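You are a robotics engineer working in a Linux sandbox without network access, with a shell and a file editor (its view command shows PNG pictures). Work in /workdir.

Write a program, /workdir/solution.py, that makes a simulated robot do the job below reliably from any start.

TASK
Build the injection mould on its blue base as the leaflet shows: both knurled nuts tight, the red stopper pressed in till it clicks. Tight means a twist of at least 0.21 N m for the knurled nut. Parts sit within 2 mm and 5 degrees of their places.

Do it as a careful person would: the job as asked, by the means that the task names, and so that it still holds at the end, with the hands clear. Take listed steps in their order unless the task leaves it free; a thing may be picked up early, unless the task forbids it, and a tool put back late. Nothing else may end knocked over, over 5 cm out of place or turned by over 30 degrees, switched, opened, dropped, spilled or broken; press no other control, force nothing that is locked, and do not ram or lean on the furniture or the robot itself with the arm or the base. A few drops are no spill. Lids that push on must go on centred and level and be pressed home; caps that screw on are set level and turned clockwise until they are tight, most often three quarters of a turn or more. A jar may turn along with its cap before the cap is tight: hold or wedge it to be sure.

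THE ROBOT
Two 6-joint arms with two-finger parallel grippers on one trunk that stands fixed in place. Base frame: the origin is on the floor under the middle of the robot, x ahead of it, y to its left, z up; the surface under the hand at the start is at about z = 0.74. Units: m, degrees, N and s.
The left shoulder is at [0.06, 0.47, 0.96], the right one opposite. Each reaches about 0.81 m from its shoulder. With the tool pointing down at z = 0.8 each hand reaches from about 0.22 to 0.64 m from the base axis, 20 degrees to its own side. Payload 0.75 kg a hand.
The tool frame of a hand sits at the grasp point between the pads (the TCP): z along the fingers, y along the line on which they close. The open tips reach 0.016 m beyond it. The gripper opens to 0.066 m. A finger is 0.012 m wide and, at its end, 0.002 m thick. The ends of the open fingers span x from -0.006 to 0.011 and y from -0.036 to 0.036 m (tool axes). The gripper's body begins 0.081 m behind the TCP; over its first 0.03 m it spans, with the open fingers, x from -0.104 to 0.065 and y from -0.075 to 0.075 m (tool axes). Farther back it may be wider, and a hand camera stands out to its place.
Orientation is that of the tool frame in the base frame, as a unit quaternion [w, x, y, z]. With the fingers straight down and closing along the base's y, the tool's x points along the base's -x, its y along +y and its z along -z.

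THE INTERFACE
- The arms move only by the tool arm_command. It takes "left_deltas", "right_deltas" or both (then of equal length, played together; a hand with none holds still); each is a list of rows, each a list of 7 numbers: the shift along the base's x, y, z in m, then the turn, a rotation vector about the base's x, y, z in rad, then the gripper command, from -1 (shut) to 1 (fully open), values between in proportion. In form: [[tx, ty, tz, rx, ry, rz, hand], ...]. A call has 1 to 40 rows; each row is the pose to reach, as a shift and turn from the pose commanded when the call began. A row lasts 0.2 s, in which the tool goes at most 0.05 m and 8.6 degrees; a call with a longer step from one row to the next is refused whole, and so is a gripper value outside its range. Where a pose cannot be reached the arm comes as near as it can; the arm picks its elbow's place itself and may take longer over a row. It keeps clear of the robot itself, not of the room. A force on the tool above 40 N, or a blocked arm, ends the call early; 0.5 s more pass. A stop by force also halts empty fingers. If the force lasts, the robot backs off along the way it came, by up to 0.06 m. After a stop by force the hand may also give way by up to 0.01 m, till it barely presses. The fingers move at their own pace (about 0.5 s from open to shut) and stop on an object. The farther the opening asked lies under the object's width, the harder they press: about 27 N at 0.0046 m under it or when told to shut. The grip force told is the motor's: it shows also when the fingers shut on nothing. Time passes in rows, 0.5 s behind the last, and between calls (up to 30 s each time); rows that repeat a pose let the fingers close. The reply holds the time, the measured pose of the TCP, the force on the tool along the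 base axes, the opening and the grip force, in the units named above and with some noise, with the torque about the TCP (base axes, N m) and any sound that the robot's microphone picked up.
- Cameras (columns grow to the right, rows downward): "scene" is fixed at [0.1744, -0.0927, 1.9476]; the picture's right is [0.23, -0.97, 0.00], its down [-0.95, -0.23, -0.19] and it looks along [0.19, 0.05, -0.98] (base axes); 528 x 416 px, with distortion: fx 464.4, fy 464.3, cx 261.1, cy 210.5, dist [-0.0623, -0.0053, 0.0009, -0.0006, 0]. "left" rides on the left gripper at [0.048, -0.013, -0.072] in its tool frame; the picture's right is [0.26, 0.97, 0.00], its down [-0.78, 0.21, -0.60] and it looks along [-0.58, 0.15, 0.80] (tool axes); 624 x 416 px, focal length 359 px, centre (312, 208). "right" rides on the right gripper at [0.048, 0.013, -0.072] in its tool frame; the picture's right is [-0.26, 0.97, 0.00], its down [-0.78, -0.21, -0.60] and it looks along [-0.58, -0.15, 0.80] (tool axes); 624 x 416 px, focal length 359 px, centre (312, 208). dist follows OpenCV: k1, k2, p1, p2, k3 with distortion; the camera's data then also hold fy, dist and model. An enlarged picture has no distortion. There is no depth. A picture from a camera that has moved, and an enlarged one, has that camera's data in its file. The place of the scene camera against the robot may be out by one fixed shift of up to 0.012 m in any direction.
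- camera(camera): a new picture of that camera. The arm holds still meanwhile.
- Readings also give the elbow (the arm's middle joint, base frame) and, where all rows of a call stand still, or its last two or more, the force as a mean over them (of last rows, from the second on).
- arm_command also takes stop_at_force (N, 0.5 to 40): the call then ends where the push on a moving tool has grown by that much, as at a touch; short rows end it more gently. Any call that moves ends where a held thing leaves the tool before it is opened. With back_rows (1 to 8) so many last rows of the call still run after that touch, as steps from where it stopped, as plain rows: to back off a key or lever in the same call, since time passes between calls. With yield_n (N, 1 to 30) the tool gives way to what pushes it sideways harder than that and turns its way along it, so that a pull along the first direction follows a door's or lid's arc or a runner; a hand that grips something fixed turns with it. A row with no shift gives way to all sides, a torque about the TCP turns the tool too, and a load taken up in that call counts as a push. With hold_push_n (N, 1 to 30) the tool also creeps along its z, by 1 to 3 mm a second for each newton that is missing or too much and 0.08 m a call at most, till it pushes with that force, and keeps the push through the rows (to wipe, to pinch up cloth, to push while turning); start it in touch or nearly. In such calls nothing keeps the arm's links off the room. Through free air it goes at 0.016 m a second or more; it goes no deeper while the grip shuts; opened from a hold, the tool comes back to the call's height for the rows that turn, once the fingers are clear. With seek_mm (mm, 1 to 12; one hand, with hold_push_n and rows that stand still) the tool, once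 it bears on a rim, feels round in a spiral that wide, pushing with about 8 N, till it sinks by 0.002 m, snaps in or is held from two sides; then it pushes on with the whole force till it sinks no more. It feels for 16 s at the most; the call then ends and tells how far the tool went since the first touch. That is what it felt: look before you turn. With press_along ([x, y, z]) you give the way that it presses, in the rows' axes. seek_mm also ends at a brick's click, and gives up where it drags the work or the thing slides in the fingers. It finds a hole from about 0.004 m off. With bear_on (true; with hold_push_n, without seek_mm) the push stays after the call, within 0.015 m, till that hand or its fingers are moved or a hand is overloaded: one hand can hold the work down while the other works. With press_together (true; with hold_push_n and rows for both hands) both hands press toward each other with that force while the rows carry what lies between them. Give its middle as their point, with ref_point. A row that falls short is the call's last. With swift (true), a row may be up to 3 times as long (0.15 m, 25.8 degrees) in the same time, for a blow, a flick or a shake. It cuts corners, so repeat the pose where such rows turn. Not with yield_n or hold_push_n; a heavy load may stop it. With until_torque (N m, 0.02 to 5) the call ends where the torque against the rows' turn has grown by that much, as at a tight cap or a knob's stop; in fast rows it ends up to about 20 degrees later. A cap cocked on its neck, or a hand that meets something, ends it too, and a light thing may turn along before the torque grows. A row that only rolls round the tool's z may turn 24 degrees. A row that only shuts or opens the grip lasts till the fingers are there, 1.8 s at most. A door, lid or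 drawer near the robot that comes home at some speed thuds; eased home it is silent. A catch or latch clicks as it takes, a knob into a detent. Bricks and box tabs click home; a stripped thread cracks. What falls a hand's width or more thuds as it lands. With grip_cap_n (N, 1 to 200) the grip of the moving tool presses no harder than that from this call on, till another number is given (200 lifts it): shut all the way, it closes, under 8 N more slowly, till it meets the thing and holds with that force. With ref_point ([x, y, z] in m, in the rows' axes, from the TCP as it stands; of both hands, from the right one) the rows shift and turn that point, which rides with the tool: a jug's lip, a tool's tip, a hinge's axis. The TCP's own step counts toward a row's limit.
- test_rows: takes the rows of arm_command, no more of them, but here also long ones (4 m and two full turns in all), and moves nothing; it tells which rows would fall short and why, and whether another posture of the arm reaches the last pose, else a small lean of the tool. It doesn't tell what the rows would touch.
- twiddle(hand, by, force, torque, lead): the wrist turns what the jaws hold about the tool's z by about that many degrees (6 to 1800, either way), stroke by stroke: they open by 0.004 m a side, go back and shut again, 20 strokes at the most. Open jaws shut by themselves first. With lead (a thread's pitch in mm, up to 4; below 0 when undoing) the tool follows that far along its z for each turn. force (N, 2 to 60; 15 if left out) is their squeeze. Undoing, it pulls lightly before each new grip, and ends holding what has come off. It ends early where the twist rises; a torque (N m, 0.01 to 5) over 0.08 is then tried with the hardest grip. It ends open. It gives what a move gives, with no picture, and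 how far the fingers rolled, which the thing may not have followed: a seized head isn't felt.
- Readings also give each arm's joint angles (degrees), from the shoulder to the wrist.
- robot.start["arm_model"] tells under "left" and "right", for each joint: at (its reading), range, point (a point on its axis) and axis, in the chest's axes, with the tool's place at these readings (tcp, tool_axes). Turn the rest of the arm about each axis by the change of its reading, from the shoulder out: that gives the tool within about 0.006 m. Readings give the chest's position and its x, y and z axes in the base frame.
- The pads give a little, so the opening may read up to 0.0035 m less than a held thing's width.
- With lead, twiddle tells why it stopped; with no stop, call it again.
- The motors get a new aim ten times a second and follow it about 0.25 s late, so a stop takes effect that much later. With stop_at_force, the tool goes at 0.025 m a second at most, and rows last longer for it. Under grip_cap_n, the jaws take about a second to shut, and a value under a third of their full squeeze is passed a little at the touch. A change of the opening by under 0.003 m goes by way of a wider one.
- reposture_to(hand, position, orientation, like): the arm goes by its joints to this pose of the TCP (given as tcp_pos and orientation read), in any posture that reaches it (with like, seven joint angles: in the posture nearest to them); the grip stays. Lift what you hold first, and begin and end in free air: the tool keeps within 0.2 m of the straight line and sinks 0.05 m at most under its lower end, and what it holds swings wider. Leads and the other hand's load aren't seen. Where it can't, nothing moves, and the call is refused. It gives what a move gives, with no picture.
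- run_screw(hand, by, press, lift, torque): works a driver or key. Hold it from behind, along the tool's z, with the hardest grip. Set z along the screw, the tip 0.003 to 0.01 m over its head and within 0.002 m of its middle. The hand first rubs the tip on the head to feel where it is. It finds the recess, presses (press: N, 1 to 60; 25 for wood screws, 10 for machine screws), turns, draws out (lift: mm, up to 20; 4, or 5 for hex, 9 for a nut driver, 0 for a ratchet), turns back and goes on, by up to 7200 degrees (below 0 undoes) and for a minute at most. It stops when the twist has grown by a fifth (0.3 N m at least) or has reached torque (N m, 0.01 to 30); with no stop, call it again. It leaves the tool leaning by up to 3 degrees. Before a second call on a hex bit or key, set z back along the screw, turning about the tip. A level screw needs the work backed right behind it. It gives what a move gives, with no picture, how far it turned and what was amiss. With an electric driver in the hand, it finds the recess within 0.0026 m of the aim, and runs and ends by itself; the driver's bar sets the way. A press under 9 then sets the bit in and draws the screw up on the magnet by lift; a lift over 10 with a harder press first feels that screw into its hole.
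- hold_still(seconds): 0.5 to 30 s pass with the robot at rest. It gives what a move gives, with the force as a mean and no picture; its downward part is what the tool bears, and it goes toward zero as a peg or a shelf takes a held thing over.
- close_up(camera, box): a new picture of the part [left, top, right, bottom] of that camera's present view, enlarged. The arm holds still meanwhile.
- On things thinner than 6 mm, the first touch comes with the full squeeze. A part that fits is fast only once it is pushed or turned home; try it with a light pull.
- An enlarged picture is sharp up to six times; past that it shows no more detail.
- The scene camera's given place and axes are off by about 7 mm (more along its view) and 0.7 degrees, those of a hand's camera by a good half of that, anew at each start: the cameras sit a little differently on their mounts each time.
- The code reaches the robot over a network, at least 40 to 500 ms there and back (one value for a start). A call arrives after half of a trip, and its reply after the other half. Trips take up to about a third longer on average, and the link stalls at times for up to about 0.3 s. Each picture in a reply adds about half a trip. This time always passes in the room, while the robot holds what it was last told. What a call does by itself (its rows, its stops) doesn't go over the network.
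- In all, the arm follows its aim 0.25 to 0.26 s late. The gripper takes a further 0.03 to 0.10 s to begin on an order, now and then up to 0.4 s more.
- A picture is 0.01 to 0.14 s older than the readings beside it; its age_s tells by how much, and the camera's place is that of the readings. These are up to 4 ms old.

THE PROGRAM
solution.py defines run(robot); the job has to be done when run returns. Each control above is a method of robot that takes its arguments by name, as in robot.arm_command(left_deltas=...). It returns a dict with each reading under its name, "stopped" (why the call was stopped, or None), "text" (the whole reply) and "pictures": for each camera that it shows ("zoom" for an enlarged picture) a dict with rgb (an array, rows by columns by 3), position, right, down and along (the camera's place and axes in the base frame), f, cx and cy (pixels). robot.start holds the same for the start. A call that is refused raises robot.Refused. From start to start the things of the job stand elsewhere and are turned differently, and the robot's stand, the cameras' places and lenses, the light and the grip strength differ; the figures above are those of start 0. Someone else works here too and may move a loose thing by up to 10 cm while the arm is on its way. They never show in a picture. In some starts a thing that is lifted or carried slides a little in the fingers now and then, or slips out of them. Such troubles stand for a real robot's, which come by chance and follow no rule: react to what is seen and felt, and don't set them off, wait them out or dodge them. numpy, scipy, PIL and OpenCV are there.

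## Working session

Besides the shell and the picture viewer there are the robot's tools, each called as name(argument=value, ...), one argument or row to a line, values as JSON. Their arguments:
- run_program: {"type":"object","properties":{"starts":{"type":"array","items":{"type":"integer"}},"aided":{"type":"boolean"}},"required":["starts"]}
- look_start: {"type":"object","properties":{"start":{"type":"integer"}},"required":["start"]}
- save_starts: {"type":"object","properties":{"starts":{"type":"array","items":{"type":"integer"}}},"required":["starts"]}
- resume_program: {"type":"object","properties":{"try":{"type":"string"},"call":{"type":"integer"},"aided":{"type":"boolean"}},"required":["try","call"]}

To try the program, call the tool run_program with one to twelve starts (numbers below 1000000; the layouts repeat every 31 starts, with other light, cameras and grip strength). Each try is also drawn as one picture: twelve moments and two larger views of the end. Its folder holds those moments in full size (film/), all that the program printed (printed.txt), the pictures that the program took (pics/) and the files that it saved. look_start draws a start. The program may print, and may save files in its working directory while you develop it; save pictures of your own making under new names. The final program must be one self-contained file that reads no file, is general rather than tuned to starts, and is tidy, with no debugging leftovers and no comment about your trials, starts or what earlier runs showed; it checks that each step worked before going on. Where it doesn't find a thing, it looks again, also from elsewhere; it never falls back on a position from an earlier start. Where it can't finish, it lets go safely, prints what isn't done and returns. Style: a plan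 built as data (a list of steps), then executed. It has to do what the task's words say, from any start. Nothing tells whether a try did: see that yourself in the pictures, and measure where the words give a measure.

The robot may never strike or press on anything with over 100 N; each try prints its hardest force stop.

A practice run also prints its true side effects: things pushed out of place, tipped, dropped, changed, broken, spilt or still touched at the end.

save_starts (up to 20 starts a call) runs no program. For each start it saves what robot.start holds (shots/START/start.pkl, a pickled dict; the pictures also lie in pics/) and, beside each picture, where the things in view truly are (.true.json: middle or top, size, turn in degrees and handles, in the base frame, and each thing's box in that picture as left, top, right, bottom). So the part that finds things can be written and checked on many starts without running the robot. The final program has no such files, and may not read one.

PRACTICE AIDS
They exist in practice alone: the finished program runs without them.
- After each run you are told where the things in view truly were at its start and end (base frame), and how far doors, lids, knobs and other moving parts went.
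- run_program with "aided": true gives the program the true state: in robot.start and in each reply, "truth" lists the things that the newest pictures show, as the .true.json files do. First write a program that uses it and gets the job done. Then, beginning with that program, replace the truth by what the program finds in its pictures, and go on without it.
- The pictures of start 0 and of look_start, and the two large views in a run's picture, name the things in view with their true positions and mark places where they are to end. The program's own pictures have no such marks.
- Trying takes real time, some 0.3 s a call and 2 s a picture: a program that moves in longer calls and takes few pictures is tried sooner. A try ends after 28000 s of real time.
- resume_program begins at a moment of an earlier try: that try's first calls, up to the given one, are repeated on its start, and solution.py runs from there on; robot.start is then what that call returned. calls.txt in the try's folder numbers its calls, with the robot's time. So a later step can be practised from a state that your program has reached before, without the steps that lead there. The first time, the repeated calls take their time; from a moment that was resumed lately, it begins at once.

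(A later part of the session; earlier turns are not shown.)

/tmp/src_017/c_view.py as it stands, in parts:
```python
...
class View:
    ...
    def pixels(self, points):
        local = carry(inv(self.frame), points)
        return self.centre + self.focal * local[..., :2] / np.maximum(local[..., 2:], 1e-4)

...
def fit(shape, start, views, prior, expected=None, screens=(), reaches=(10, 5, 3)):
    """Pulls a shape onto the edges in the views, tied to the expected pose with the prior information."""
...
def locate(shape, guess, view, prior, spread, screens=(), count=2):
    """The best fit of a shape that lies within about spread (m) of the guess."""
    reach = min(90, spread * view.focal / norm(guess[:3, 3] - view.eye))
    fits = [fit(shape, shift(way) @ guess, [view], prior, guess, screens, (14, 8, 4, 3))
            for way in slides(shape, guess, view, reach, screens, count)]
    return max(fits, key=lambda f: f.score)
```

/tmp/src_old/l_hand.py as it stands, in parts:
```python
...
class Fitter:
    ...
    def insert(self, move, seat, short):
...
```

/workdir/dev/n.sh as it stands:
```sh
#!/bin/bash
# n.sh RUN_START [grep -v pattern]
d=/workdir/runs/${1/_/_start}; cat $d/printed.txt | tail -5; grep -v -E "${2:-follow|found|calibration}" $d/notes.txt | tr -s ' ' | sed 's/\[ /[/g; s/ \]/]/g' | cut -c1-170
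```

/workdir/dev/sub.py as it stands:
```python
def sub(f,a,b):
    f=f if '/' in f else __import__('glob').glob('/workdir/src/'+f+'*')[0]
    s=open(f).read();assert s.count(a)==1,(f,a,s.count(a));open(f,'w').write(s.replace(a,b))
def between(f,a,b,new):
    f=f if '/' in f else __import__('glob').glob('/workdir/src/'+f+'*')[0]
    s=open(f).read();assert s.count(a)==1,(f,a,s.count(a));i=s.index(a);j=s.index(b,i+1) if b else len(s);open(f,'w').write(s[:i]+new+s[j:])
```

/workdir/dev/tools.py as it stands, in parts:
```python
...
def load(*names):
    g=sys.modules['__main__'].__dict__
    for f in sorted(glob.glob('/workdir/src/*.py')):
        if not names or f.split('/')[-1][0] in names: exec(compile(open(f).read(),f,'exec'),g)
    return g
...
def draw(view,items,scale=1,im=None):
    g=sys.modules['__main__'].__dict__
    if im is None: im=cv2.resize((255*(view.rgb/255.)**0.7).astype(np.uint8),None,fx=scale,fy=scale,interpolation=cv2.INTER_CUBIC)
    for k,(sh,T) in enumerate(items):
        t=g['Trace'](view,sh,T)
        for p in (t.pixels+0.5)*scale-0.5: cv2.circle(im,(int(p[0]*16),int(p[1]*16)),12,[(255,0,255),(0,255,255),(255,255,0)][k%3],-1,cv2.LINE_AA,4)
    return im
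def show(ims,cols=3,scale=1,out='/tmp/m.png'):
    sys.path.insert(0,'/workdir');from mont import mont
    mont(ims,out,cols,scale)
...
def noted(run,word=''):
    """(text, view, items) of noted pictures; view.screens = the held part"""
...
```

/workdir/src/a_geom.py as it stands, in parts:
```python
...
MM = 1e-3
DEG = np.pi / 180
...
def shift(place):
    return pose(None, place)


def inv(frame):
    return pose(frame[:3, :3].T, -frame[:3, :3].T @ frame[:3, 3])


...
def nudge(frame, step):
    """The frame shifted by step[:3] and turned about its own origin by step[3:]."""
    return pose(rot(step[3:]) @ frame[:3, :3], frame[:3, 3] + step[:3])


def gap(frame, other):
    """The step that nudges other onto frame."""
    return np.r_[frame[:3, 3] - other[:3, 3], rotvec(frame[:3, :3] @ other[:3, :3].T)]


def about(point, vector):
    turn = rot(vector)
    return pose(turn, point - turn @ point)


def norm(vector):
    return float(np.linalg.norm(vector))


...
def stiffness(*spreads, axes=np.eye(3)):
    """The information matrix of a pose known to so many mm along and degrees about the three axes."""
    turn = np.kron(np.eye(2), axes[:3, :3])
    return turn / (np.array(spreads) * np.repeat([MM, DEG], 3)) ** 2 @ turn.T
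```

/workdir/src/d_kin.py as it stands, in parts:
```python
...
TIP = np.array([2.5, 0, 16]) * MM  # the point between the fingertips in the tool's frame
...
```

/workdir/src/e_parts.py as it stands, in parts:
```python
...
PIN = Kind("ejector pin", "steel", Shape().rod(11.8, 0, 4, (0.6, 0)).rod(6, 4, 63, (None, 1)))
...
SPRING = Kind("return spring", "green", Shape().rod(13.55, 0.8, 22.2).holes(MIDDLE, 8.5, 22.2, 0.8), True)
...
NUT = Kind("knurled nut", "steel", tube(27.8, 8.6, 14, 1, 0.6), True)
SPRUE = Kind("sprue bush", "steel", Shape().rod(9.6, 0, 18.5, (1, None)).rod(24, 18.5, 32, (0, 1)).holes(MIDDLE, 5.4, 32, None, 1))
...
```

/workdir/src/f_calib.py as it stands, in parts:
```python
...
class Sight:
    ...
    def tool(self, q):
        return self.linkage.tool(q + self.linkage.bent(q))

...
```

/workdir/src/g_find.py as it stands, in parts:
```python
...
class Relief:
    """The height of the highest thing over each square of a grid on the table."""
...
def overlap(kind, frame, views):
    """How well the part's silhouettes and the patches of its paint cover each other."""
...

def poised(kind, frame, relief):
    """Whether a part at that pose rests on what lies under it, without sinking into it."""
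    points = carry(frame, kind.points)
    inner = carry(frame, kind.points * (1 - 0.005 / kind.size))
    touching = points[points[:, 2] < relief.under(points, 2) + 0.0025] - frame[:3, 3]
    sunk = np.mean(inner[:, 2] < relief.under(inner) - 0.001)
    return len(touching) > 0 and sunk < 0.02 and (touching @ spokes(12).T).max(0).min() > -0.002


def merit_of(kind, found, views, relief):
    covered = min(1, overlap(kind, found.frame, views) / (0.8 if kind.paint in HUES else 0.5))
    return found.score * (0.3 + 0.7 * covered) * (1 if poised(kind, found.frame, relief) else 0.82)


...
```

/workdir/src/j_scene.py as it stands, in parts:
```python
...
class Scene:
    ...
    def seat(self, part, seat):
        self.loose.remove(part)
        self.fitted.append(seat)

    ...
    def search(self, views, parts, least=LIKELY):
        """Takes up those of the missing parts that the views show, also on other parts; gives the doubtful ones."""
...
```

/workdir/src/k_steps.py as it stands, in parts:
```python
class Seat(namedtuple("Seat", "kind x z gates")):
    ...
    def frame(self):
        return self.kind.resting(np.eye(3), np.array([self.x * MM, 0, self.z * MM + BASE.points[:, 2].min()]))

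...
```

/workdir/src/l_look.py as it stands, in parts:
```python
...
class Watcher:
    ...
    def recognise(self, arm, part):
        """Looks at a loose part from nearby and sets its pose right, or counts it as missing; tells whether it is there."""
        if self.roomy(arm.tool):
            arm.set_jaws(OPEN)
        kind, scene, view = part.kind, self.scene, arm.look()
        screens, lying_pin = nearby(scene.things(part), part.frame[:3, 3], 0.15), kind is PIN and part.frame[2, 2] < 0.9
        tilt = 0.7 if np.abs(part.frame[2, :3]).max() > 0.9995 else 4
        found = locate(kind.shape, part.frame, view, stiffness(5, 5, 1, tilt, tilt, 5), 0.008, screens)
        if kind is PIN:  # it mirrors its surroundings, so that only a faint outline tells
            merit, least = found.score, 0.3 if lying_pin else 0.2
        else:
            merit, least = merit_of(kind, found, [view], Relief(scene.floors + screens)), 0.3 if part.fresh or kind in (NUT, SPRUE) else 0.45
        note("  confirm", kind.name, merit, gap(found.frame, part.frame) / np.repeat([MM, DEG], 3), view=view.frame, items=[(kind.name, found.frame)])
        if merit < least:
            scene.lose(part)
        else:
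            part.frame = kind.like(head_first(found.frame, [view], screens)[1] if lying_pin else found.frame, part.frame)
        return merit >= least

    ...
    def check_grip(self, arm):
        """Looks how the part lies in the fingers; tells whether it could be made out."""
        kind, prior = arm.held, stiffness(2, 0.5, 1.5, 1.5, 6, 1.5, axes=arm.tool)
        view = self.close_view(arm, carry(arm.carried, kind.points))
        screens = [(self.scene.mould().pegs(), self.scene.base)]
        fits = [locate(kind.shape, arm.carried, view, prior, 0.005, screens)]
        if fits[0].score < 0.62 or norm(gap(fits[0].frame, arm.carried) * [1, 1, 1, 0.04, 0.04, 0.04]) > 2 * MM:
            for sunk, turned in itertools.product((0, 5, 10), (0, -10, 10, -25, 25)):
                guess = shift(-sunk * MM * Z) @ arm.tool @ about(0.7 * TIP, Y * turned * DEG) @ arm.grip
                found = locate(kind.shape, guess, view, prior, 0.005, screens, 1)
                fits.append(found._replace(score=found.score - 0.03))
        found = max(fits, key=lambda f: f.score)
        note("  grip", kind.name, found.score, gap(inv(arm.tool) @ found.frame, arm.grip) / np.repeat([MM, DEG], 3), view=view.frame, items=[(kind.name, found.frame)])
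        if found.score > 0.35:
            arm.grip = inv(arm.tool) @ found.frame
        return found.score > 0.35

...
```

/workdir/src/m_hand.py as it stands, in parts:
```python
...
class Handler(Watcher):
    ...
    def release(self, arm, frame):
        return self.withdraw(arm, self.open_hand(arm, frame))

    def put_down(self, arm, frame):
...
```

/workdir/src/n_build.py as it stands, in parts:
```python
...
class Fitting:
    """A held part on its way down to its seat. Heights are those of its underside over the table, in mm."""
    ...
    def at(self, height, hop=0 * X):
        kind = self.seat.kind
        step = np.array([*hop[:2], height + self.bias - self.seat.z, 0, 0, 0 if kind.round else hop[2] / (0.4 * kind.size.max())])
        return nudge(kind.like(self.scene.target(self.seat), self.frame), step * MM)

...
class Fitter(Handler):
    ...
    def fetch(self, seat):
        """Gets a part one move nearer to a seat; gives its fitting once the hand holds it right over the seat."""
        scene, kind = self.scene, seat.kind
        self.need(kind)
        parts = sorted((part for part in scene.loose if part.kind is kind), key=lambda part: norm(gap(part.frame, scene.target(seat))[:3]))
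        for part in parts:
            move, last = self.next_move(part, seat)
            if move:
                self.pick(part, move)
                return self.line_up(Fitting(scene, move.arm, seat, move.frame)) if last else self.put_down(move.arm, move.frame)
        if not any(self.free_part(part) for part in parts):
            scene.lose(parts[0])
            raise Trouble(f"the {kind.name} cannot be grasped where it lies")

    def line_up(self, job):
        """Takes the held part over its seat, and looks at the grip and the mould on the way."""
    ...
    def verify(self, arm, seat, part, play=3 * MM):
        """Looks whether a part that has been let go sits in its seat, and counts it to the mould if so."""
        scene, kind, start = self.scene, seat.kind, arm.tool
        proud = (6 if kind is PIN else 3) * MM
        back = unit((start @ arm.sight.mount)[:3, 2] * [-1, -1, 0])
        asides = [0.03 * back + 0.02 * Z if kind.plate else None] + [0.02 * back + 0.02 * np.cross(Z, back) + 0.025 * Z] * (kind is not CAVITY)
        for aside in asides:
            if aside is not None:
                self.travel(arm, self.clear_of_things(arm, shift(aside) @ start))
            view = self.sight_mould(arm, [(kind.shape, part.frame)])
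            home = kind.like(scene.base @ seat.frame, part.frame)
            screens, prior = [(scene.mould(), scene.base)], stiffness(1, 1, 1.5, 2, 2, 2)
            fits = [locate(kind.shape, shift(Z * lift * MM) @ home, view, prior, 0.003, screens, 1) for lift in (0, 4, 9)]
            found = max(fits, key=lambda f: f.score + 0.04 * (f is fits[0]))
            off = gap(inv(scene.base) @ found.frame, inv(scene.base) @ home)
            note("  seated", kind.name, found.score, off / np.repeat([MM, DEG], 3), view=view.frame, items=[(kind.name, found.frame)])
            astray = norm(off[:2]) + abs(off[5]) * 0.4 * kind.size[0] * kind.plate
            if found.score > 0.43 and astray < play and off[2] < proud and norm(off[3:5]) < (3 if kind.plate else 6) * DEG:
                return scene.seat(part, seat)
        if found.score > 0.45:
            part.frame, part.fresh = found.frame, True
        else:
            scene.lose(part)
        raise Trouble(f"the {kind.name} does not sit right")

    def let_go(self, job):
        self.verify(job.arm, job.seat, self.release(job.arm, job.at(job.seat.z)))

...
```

View /tmp/m.png

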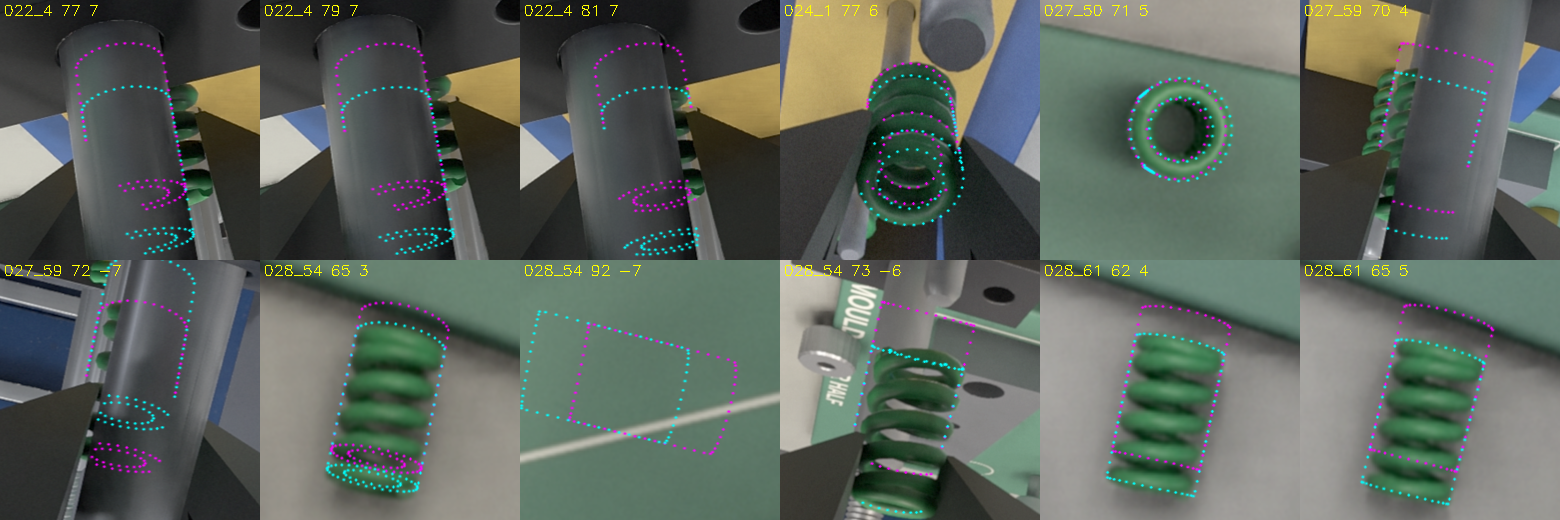

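```bash
cd /workdir; export OMP_NUM_THREADS=1; cat > /tmp/e.py <<'E'
import sys;sys.path.insert(0,'dev')
from sub import *
sub('g','''def poised(kind''','''def spot(kind, guess, view, prior, spread, screens, count=2):
    """The best fit of a part within about spread of the guess. A spring's coils all look alike, so there the paint has a say."""
    fits = [locate(kind.shape, guess, view, prior, spread, screens, count)]
    if kind is SPRING:
        fits += [fit(kind.shape, fits[0].frame @ shift(along * MM * Z), [view], prior, guess, screens, (6, 4, 3)) for along in (-4.5, 4.5)]
        fits = [f._replace(score=f.score * (overlap(kind, f.frame, [view]) / 0.72) ** 2) for f in fits]
    return max(fits, key=lambda f: f.score)


def poised(kind''')
sub('l','found = locate(kind.shape, part.frame, view, stiffness(5','found = spot(kind, part.frame, view, stiffness(5')
sub('l','kind in (NUT, SPRUE) else 0.45','kind in (NUT, SPRUE, SPRING) else 0.45')
sub('l','fits = [locate(kind.shape, arm.carried,','fits = [spot(kind, arm.carried,')
sub('l','found = locate(kind.shape, guess, view, prior, 0.005, screens, 1)','found = spot(kind, guess, view, prior, 0.005, screens, 1)')
sub('n','''        self.verify(job.arm, job.seat, self.release(job.arm, job.at(job.seat.z)))''','''        part = self.release(job.arm, job.at(job.seat.z))
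        self.verify(job.arm, job.seat, part, (5 if part.kind.size[0] > 0.04 else 3) * MM)''')
sub('n','proud = (6 if kind is PIN else 3) * MM','proud = (6 if kind is PIN else 3.8) * MM')
sub('n','''                return self.line_up(Fitting(scene, move.arm, seat, move.frame)) if last else self.put_down(move.arm, move.frame)
''','''                if last:
                    return self.line_up(Fitting(scene, move.arm, seat, move.frame))
                move.arm.spurned.append(move.frame @ inv(move.arm.grip))  # should this move not help, the next one will differ
                return self.put_down(move.arm, move.frame)
''')
E
python3 /tmp/e.py
cat > /tmp/sp2.py <<'E'
import sys,re;sys.path.insert(0,'dev')
from tools import *
load()
ims=[];rows=[]
for run in sorted(glob.glob('runs/02[2-9]_start*')):
    run=run.split('/')[1]
    try: N=[x for w in ('confirm return spring','grip return spring') for x in noted(run,w)]
    except Exception as e: continue
    for t,v,items in N:
        f=items[0][1];o=np.array(re.search(r'\[(.*)\]',t)[1].split(),float)*np.repeat([MM,DEG],3);g=nudge(f,-o)
        grip=t.startswith('grip');tool=v.frame@inv(v.mount)
        if grip:
            prior=stiffness(2,.5,1.5,1.5,6,1.5,axes=tool);fits=[spot(SPRING,g,v,prior,.005,())]
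            if fits[0].score < 0.62 or norm(gap(fits[0].frame, g) * [1, 1, 1, 0.04, 0.04, 0.04]) > 2 * MM:
                for sunk, turned in itertools.product((0, 5, 10), (0, -10, 10, -25, 25)):
                    x=spot(SPRING,shift(-sunk*MM*Z)@tool@about(.7*TIP,Y*turned*DEG)@inv(tool)@g,v,prior,.005,(),1);fits.append(x._replace(score=x.score-.03))
            r=max(fits,key=lambda f:f.score)
        else: r=spot(SPRING,g,v,stiffness(5,5,1,2,2,5),.008,())
        d=gap(r.frame,f);rows.append((grip,abs(f[2,2])>.9,r.score))
        if norm(d[:3])>1.5*MM or r.score<.36:
            print(run,v.no,t[:24],round(r.score,2),'old',(o/np.repeat([MM,DEG],3)).round(1),'new',(gap(r.frame,g)/np.repeat([MM,DEG],3)).round(1))
            sc=150/(v.focal*.023/norm(v.eye-f[:3,3]))
            im=draw(v,[(SPRING.shape,f),(SPRING.shape,r.frame)],sc);im=cv2.getRectSubPix(im,(240,240),tuple(v.pixels(f[:3,3])*sc));cv2.putText(im,f'{run[:3]}_{run[9:]} {v.no} {r.score:.2f}',(3,15),0,.5,(255,255,0));ims.append(im)
R=np.array(rows,float)
for g in (0,1):
  for u in (0,1):
    r=R[(R[:,0]==g)&(R[:,1]==u)];print(g,u,len(r),np.percentile(r[:,2],[0,10,50,90,100]).round(2))
show(ims,7)
E
python3 /tmp/sp2.py
```

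```text
022_start4 77 grip return spring 0.00  0.0 old [ 1.3 -4.4  0.1 -0.  -0.   0. ] new [ 0.8 -5.8 -3.  -0.9  0.1  0. ]
022_start4 79 grip return spring 0.00  0.0 old [-0.2 -3.8 -0.9 -0.  -0.   0. ] new [ 0.5 -2.  -0.4  0.7  0.2  0. ]
022_start4 81 grip return spring 0.19  0.0 old [ 0.2 -0.2 -0.1  0.3  1.3 -0.3] new [ 0.   0.3  0.7 -2.   0.3 -0. ]
022_start4 87 grip return spring 0.48  0.0 old [-0.5  0.  -0.2 -0.  -0.2  0. ] new [-0.   0.1 -0.6 -0.2  1.  -0. ]
024_start1 77 grip return spring 0.43  0.2 old [ -0.5  -0.2   4.1  -0.6 -13.1   0. ] new [ -1.   -7.8   1.7 -26.4  -2.5   0.9]
024_start51 23 grip return spring 0.57  0.8 old [-0.8 -0.3  1.2  0.9 -1.  -0.1] new [-0.1 -0.3 -0.2  0.5 -0.6  0. ]
024_start51 66 grip return spring 0.47  0.27 old [-1.   0.2  0.2  0.6  0.1 -0.2] new [-0.9 -0.1 -0.1  1.   0.1 -0. ]
026_start41 69 grip return spring 0.46  0.35 old [ -1.4   0.3   0.5  -0.4 -10.1  -0. ] new [-1.7 -0.5 -1.5  2.  -0.7  0.1]
026_start41 71 grip return spring 0.50  0.5 old [ 2.4 -0.1 -1.8  0.2  9.   0. ] new [ 1.1  1.7  0.5 -8.7  2.3 -0. ]
026_start44 61 grip return spring 0.52  0.41 old [-0.3 -0.1  0.4 -0.2  0.9  0.4] new [ 1.1  1.3 -0.   6.  -8.6  0.1]
027_start50 76 grip return spring 0.55  0.08 old [ 0.   0.1 -0.8  0.1 -1.2 -0. ] new [-0.1  1.9  1.  -3.8 -1.2  0.2]
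027_start59 70 grip return spring 0.53  0.0 old [ 3.7 -0.8 -3.3  0.7 21.5 -1.1] new [ 0.5 -0.7  2.4 -0.3 -0.1 -0. ]
027_start59 72 grip return spring 0.53  0.0 old [ -6.    0.2   3.2  -0.6 -24.1   1.1] new [-0.3 -0.8  0.9  0.1 -0.1  0.1]
028_start39 50 grip return spring 0.49  0.6 old [ 0.6  0.1 -1.6  0.3 -1.2 -0. ] new [ 0.2  1.1 -0.1 -1.7 -2.3  0.1]
028_start54 65 confirm return spring 0. 0.51 old [ 8.  -2.4 -0.6  3.   0.2  0.4] new [ 7.7  1.7  0.2  1.7  0.1 -0.4]
028_start54 92 confirm return spring 0. 0.0 old [-5.   2.8 -0.1 -0.3  0.2  0.9] new [-4.9  2.8 -0.1 -0.   0.   0.6]
028_start54 96 confirm return spring 0. 0.35 old [ 2.7 -3.5 -0.1  0.5 -0.5 -0. ] new [ 2.8 -3.6 -0.2  0.2 -0.1 -0.4]
028_start54 70 grip return spring 0.44  0.56 old [ 1.7 -0.  -3.   0.   1.3  0.3] new [ 1.1  0.4 -1.5  7.1  3.9  2.2]
028_start54 73 grip return spring 0.42  0.0 old [ 6.  -1.   2.4  0.5 25.3 -1. ] new [-0.1 -1.6  2.3 -1.7  0.3  0.1]
028_start54 75 grip return spring 0.34  0.27 old [ -6.1   1.   -0.7  -0.2 -10.2   0.5] new [-1.6  0.7 -9.8 -5.3 -8.7  0.6]
028_start54 80 grip return spring 0.28  0.3 old [ 0.6  0.2 -1.1 -0.  -0.  -0.2] new [  0.2  -0.2  -0.6 -11.5 -21.9   0.4]
028_start54 87 grip return spring 0.29  0.29 old [-1.2 -0.5 -1.7  0.3 -0.  -0.5] new [-1.6  0.7 -0.2  1.  -0.4 -0.5]
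028_start54 97 grip return spring 0.34  0.35 old [-0.8 -0.4 -0.8 -0.4  0.  -0.2] new [ -0.7  -0.3  -0.8 -11.9 -21.9  -0.1]
028_start54 104 grip return spring 0.48  0.39 old [ 1.  -0.2 -3.1  0.  -2.2 -0. ] new [ 1.2  1.8 -2.5 -3.6  1.3 -0. ]
028_start61 62 confirm return spring 0. 0.54 old [-2.  -5.3 -0.6  0.5  0.   1. ] new [-2.3 -1.3 -0.4  0.1  0.  -0.5]
028_start61 65 confirm return spring 0. 0.38 old [-1.7 -5.7  0.1 -1.4 -0.1 -1.5] new [-2.  -2.6 -0.4  0.1  0.  -1.3]
028_start61 70 confirm return spring 0. 0.34 old [-0.4 -0.2 -0.5  0.5  0.  -0.5] new [-0.3 -2.1 -0.2  0.1  0.   0.2]
028_start81 63 grip return spring 0.50  0.07 old [-0.9  0.2  2.4  1.  -1.4 -0.2] new [-0.7 -1.   0.4  1.4 -0.1 -0. ]
0 0 29 [0.   0.38 0.52 0.81 0.88]
0 1 59 [0.5  0.67 0.98 1.15 1.27]
1 0 8 [0.27 0.29 0.45 0.72 0.74]
1 1 63 [0.   0.02 0.66 0.82 0.95]
```

View /tmp/m.png

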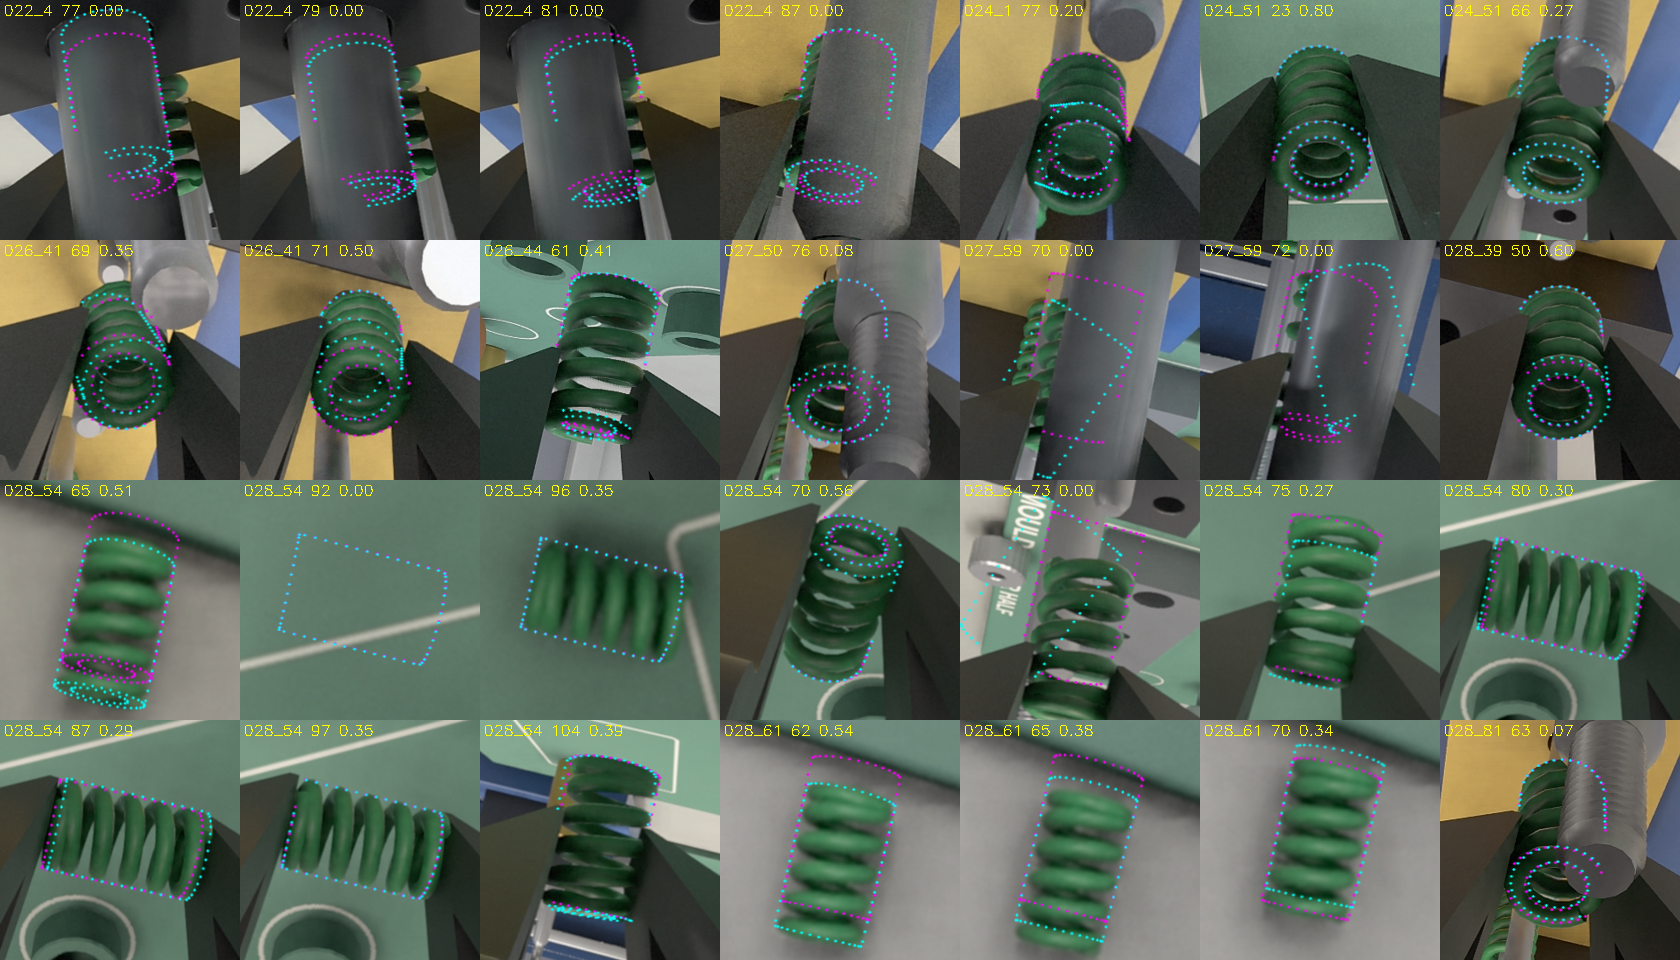

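```bash
cd /workdir; export OMP_NUM_THREADS=1; cat > /tmp/e.py <<'E'
import sys;sys.path.insert(0,'dev')
from sub import *
between('g','def spot(kind','def poised(kind','''def spot(kind, guess, view, prior, spread, screens, count=2):
    """The best fit of a part within about spread of the guess. A spring's coils all look alike, so its paint tells where it ends."""
    found = locate(kind.shape, guess, view, prior, spread, screens, count)
    if kind is not SPRING:
        return found
    covered, along = max((overlap(kind, found.frame @ shift(along * MM * Z), [view]) - 0.02 * abs(along), along) for along in range(-7, 8))
    return found._replace(frame=found.frame @ shift(along * MM * Z), score=found.score * covered / 0.72)


''')
E
cat dev/sub.py; python3 /tmp/e.py; grep -n -A12 "def spot" src/g_find.py
sed -i 's/^        if grip:$/        if grip:\n            g=tool@nudge(inv(tool)@f,-o)/' /tmp/sp2.py; python3 /tmp/sp2.py
```

```text
def sub(f,a,b):
    f=f if '/' in f else __import__('glob').glob('/workdir/src/'+f+'*')[0]
    s=open(f).read();assert s.count(a)==1,(f,a,s.count(a));open(f,'w').write(s.replace(a,b))
def between(f,a,b,new):
    f=f if '/' in f else __import__('glob').glob('/workdir/src/'+f+'*')[0]
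    s=open(f).read();assert s.count(a)==1,(f,a,s.count(a));i=s.index(a);j=s.index(b,i+1) if b else len(s);open(f,'w').write(s[:i]+new+s[j:])
207:def spot(kind, guess, view, prior, spread, screens, count=2):
208-    """The best fit of a part within about spread of the guess. A spring's coils all look alike, so its paint tells where it ends."""
209-    found = locate(kind.shape, guess, view, prior, spread, screens, count)
210-    if kind is not SPRING:
211-        return found
212-    covered, along = max((overlap(kind, found.frame @ shift(along * MM * Z), [view]) - 0.02 * abs(along), along) for along in range(-7, 8))
213-    return found._replace(frame=found.frame @ shift(along * MM * Z), score=found.score * covered / 0.72)
214-
215-
216-def poised(kind, frame, relief):
217-    """Whether a part at that pose rests on what lies under it, without sinking into it."""
218-    points = carry(frame, kind.points)
219-    inner = carry(frame, kind.points * (1 - 0.005 / kind.size))
022_start4 77 grip return spring 0.00  0.0 old [ 1.3 -4.4  0.1 -0.  -0.   0. ] new [-0.2 -1.6 -1.8 -4.   0.5  0. ]
022_start4 79 grip return spring 0.00  0.0 old [-0.2 -3.8 -0.9 -0.  -0.   0. ] new [-0.2 -1.2 -2.2  4.5 -1.6 -0.1]
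022_start4 81 grip return spring 0.19  0.0 old [ 0.2 -0.2 -0.1  0.3  1.3 -0.3] new [ 0.6 -3.5 -1.5 -2.4  0.1  0. ]
022_start4 87 grip return spring 0.48  0.01 old [-0.5  0.  -0.2 -0.  -0.2  0. ] new [ 0.  -0.1  0.5 -0.5  0.3 -0. ]
024_start1 77 grip return spring 0.43  0.51 old [ -0.5  -0.2   4.1  -0.6 -13.1   0. ] new [-0.4 -0.5  0.  -3.6 -2.1  0.1]
024_start51 66 grip return spring 0.47  0.32 old [-1.   0.2  0.2  0.6  0.1 -0.2] new [-0.   0.5  1.4 -4.2  0.3 -0. ]
026_start41 69 grip return spring 0.46  0.45 old [ -1.4   0.3   0.5  -0.4 -10.1  -0. ] new [ 0.1  0.9  1.1 -1.2  0.1 -0. ]
027_start50 76 grip return spring 0.55  0.15 old [ 0.   0.1 -0.8  0.1 -1.2 -0. ] new [ 0.1  1.5  2.1 -4.2  0.1  0.1]
027_start58 60 grip return spring 0.50  0.48 old [ 0.8  0.1 -2.3  0.3 -1.1 -0.2] new [ 0.1 -0.1 -0.2  2.7  2.6  0.1]
027_start59 70 grip return spring 0.53  0.02 old [ 3.7 -0.8 -3.3  0.7 21.5 -1.1] new [ 0.2 -0.3  1.2 -0.2 -0.3  0. ]
027_start59 72 grip return spring 0.53  0.0 old [ -6.    0.2   3.2  -0.6 -24.1   1.1] new [ 1.4  1.8 -3.6  0.1 -0.1 -0. ]
028_start54 65 confirm return spring 0. 0.45 old [ 8.  -2.4 -0.6  3.   0.2  0.4] new [ 7.8  0.4 -0.6  1.7  0.1  0.1]
028_start54 92 confirm return spring 0. 0.0 old [-5.   2.8 -0.1 -0.3  0.2  0.9] new [-4.9  2.8 -0.1 -0.   0.   0.6]
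028_start54 96 confirm return spring 0. 0.32 old [ 2.7 -3.5 -0.1  0.5 -0.5 -0. ] new [ 3.3 -2.7 -0.2  0.2 -0.1 -0.4]
028_start54 70 grip return spring 0.44  0.47 old [ 1.7 -0.  -3.   0.   1.3  0.3] new [ 0.5 -0.   0.5 -3.7 -2.2 -1.2]
028_start54 73 grip return spring 0.42  0.39 old [ 6.  -1.   2.4  0.5 25.3 -1. ] new [-0.2  1.1  0.7 -0.1 -0.1  0. ]
028_start54 80 grip return spring 0.28  0.29 old [ 0.6  0.2 -1.1 -0.  -0.  -0.2] new [-0.5  0.5  1.1  0.  -0.   0.2]
028_start54 87 grip return spring 0.29  0.3 old [-1.2 -0.5 -1.7  0.3 -0.  -0.5] new [ 0.6 -0.9  2.  11.9 22.   0.3]
028_start54 97 grip return spring 0.34  0.35 old [-0.8 -0.4 -0.8 -0.4  0.  -0.2] new [ 0.4 -0.8  0.8  0.4 -0.3  0.3]
028_start61 62 confirm return spring 0. 0.41 old [-2.  -5.3 -0.6  0.5  0.   1. ] new [-2.3 -1.3 -0.4  0.1  0.   1. ]
028_start61 65 confirm return spring 0. 0.34 old [-1.7 -5.7  0.1 -1.4 -0.1 -1.5] new [-2.2 -0.7 -0.8  0.2  0.  -0.9]
028_start81 63 grip return spring 0.50  0.16 old [-0.9  0.2  2.4  1.  -1.4 -0.2] new [ 0.1 -0.4 -0.8 -2.7  1.  -0. ]
0 0 29 [0.   0.36 0.48 0.64 0.69]
0 1 59 [0.52 0.61 0.79 0.9  0.95]
1 0 8 [0.29 0.3  0.42 0.61 0.66]
1 1 63 [0.   0.15 0.59 0.71 0.78]
```

View /tmp/m.png

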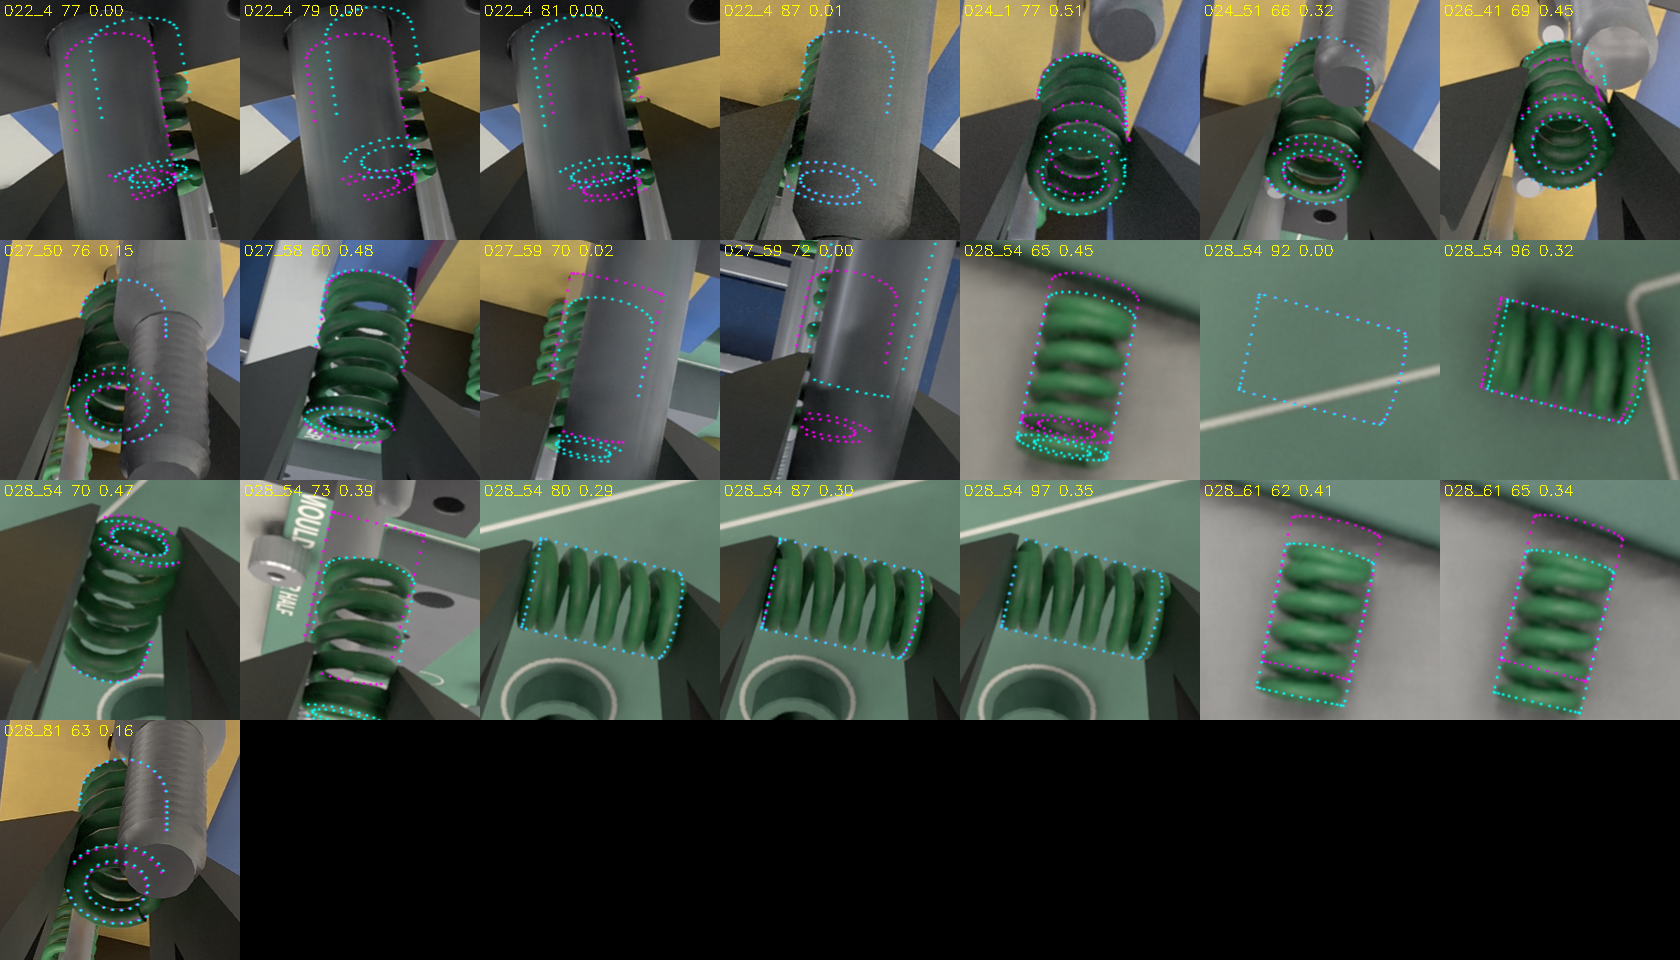

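```bash
cd /workdir; export OMP_NUM_THREADS=1; cat > /tmp/e.py <<'E'
import sys;sys.path.insert(0,'dev')
from sub import *
sub('l','''            merit, least = merit_of(kind, found, [view], Relief(scene.floors + screens)), 0.3 if part.fresh or kind in (NUT, SPRUE, SPRING) else 0.45
''','''            merit = merit_of(kind, found, [view], Relief(scene.floors + screens))
            least = 0.2 if kind is SPRING else 0.3 if part.fresh or kind in (NUT, SPRUE) else 0.45
''')
E
python3 /tmp/e.py
dev/n.sh 028_38 'follow|calibration' | grep -B8 -A4 "TROUBLE.*insert" | cut -c1-170; echo;  dev/n.sh 028_33 'follow|calibration|settled' | grep -B36 -A16 "TROUBLE.*recess" | cut -c1-150; grep -h "seated core insert" runs/028_start{49,61,39}/notes.txt | cut -c1-60
```

```text
 561.6 c277 p66 sunk 80 [0.85 -1.17 81.49] OK
 563.9 c278 p66 sunk 57.80 [0.43 -1.5 61.13] OK
 570.0 c282 p67 mould 0.65 98.04 [0.86 0.22 0.51 -0.08 0.18 -0.1]
 570.0 c282 p67 seated core plate 0.83 [0.09 0.22 0.65 0.78 0.21 -0.05]
 570.0 c282 p67 TRUE core plate [0. 0.] [61. 77.] 0 0.00
 570.0 c282 p67 STEP put the first core insert into its pocket 1
 570.0 c282 p67 route core insert [0, 1] 5.75 right lean 24 25 slack 43 253 roll 12 -76 tip [0.85 0. 2.99] checked 2 2
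 582.4 c285 p68 confirm core insert 0.01 [-7.42 -2.11 -0.27 -0. 0.02 0.]
 582.4 c285 p68 TROUBLE Trouble('the core insert is not where it was')
 596.2 c290 p70 found core insert [534.97 38.6 757.03] tilt 0 0.63
 596.2 c290 p70 STEP put the first core insert into its pocket 2
 596.2 c290 p70 route core insert [0, 1] 6.35 left lean 30 29 slack 69 15 roll 0 -3 tip [1. 0. 3.07] checked 2 2
 600.5 c292 p71 confirm core insert 0.53 [-1.05 -1.75 0.26 -0.14 0.47 0.07]

 478.6 c225 p56 mould 0.67 173.76 [-0.14 -1.02 1.18 0.05 0.17 0.26]
 483.4 c227 p56 gauge [-8.4 -1.58 27.62]
 489.0 c230 p56 sunk [1.58 -2.51 27.65]
 494.6 c233 p56 sunk [-0.19 -0.11 23.68]
 498.8 c236 p57 mould 0.71 175.58 [0.16 0.12 0.74 -0.16 0.16 -0.02]
 498.8 c236 p57 seated ejector pin 0.66 [-0.19 -0.08 0.25 0.44 -0.25 0.]
 498.8 c236 p57 TRUE ejector pin [-16.99 0.49] [24. 87.] 0 -45.00
 498.8 c236 p57 STEP stand the second ejector pin on its head 1
 498.8 c236 p57 route ejector pin [0, 1] 3.23 left lean 0 0 slack 134 42 roll 2 7 tip [0. 0. 6.5] checked 2 2
 506.4 c239 p58 confirm ejector pin 0.49 [-0.63 -0.47 -0.07 0.04 -0.03 0.]
 513.2 c243 p58 gripped ejector pin 4.90 of 6.00 23.80
 513.2 c243 p58 vantage 0.14 0.14 [0. 0. 0. 0.]
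 519.9 c245 p59 grip ejector pin 0.71 [-1.22 -0.06 1.16 0.11 0.04 -0.]
 519.9 c246 p60 mould 0.61 204.83 [0.24 0.56 1.16 -0.16 0.1 -0.07]
 524.6 c248 p60 gauge [9.87 -0.74 26.97]
 531.7 c252 p60 sunk [1.58 -2.87 27.11]
 538.4 c256 p60 sunk [1.63 -2.63 26.75]
 543.6 c259 p60 sunk [1.73 -2.21 26.92]
 545.3 c261 p61 grip ejector pin 0.68 [2.31 0.04 -0.73 -0.01 11.98 0.]
 545.3 c262 p62 mould 0.60 190.06 [-0.45 -0.12 0.03 -0.01 0.06 -0.23]
 570.9 c277 p62 sunk [4.79 -5.46 31.88]
 597.6 c293 p62 sunk [3.14 -6.14 32.56]
 622.9 c309 p62 sunk [4.78 -5.81 30.96]
 624.7 c311 p63 grip ejector pin 0.71 [-0.12 0.04 0.27 0.04 0.12 -0.01]
 624.7 c312 p64 mould 0.62 230.83 [0.35 -0.09 0.01 -0.03 0.17 0.01]
 649.0 c327 p64 sunk [3.95 -5.49 32.6]
 674.2 c343 p64 sunk [4.1 -5.85 30.75]
 699.4 c359 p64 sunk [5.5 -5.44 31.11]
 701.2 c361 p65 grip ejector pin 0.73 [-0.03 0. 0.07 0.01 0.03 -0.]
 701.2 c362 p66 mould 0.61 224.18 [-0.18 -0.19 -0.07 0.01 0.08 0.03]
 727.9 c377 p66 sunk [3.66 -5.58 33.19]
 752.5 c393 p66 sunk [3.5 -6.37 28.3]
 780.4 c409 p66 sunk [4.97 -4.18 30.18]
 782.2 c411 p67 grip ejector pin 0.74 [0.44 -0.03 1.15 -0.05 0.01 0.01]
 782.2 c412 p68 mould 0.61 224.50 [0.02 1.6 -0.07 -0.05 0.02 0.85]
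 806.0 c427 p68 sunk [2.48 -5.62 29.98]
 807.9 c428 p68 TROUBLE Trouble('the pin does not go into its recess')
 814.3 c431 p69 grip ejector pin 0.72 [-0.03 0.03 0.09 0.04 0.07 -0.01]
 823.8 c437 p70 confirm ejector pin 0.64 [1.61 -0.3 0.06 0.01 0.55 -0.02]
 828.1 c439 p71 mould 0.71 367.74 [0.01 0.2 1.32 -0.21 0.22 0.26]
 828.1 c439 p71 seated ejector pin 0.69 [-0.16 0.08 -0.02 0.22 -0.08 -0.]
 828.1 c439 p71 STEP stand the second ejector pin on its head 2
 828.1 c439 p71 route ejector pin [0, 1] 3.30 left lean 0 0 slack 168 44 roll 0 51 tip [0. 0. 6.5] checked 2 2
 834.5 c441 p72 confirm ejector pin 0.65 [0.06 -0.03 -0.02 -0.02 0.07 0.01]
 841.4 c445 p72 gripped ejector pin 4.90 of 6.00 24.00
 841.4 c445 p72 vantage 0.22 0.22 [0. 0. 0. 0.]
 847.2 c447 p73 grip ejector pin 0.68 [-0.07 -0.03 0.69 0.16 -0.43 0.]
 847.2 c448 p74 mould 0.63 115.26 [-0.73 -0.21 0.68 -0.51 -0. 0.01]
 852.1 c450 p74 gauge [-8.47 -1.81 27.55]
 858.1 c453 p74 sunk [0.54 -0.1 23.85]
 861.4 c456 p75 mould 0.66 201.16 [0.12 0.46 0.99 -0.12 0.19 0.01]
 861.4 c456 p75 seated ejector pin 0.64 [-0.31 -0.4 0.08 0.09 -0.43 -0.]
 861.4 c456 p75 TRUE ejector pin [16.98 -0.75] [24. 87.] 0 268.00
 678.0 c333 p80   seated core insert 0.66 [-0.65 -0.45 -0.81
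 707.9 c350 p84   seated core insert 0.72 [ 0.62  0.24  1.66
 791.2 c364 p93   seated core insert 0.67 [-0.59 -0.44 -0.73
 827.0 c381 p97   seated core insert 0.69 [-0.53 -0.45 -0.13
 527.9 c269 p64   seated core insert 0.69 [-0.11 -0.21 -0.82
 591.9 c303 p71   seated core insert 0.73 [ 0.74 -0.24  2.82
```

```bash
cd /workdir; export OMP_NUM_THREADS=1; grep -H "settled 1.60" runs/02[4-9]_start*/notes.txt | tr -s ' ' | cut -c1-120 | head -30; grep -h "settled" runs/02[4-9]_start*/notes.txt | wc -l; python3 dev/v.py 028_49 80:4r 84:4r 028_61 93:4r 97:4r 028_39 64:4r 71:4r
```

```text
runs/024_start1/notes.txt: 860.0 c425 p104 settled 1.60 [ 0.49 -0.77 0.96 -0.33 -0.02 0.12]
runs/024_start1/notes.txt:1221.2 c729 p200 settled 1.60 [-0.07 -0.63 2.55 1.06 -1.8 -1.18]
runs/028_start33/notes.txt: 568.3 c276 p62 settled 1.60 [ 2.03 -2.8 3.37 -0.36 -0.6 -0.28]
runs/028_start33/notes.txt: 594.8 c292 p62 settled 1.60 [ 2.52 -3.1 3.84 -0.91 -0.47 -0. ]
runs/028_start33/notes.txt: 620.2 c308 p62 settled 1.60 [ 1.76 -2.57 2.92 -0.33 -0.67 -0.31]
runs/028_start33/notes.txt: 646.1 c326 p64 settled 1.60 [ 1.92 -3.07 3.45 -0.79 -0.41 -0.14]
runs/028_start33/notes.txt: 671.6 c342 p64 settled 1.60 [ 1.8 -2.69 3.15 -0.31 -0.49 -0.24]
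runs/028_start33/notes.txt: 696.7 c358 p64 settled 1.60 [ 1.42 -1.62 3.53 -0.14 -0.54 -0.61]
runs/028_start33/notes.txt: 725.0 c376 p66 settled 1.60 [ 3.01 -2.99 4.24 -0.76 -0.77 -0.33]
runs/028_start33/notes.txt: 749.9 c392 p66 settled 1.60 [ 1.45 -1.75 2.35 -0.05 -0.32 0.09]
runs/028_start33/notes.txt: 777.7 c408 p66 settled 1.60 [ 1.67 -1.76 3.29 -0.49 -0.1 -0.21]
runs/028_start33/notes.txt: 803.3 c426 p68 settled 1.60 [ 1.08 -0.45 3. 0.06 -0.12 -0.28]
runs/028_start33/notes.txt:1192.6 c629 p114 settled 1.60 [ 0.33 1.31 3.25 0.5 -0.25 0.05]
runs/028_start38/notes.txt: 729.8 c370 p86 settled 1.60 [ 0.87 0.34 0.78 0.11 -0.34 -0.06]
1040
```

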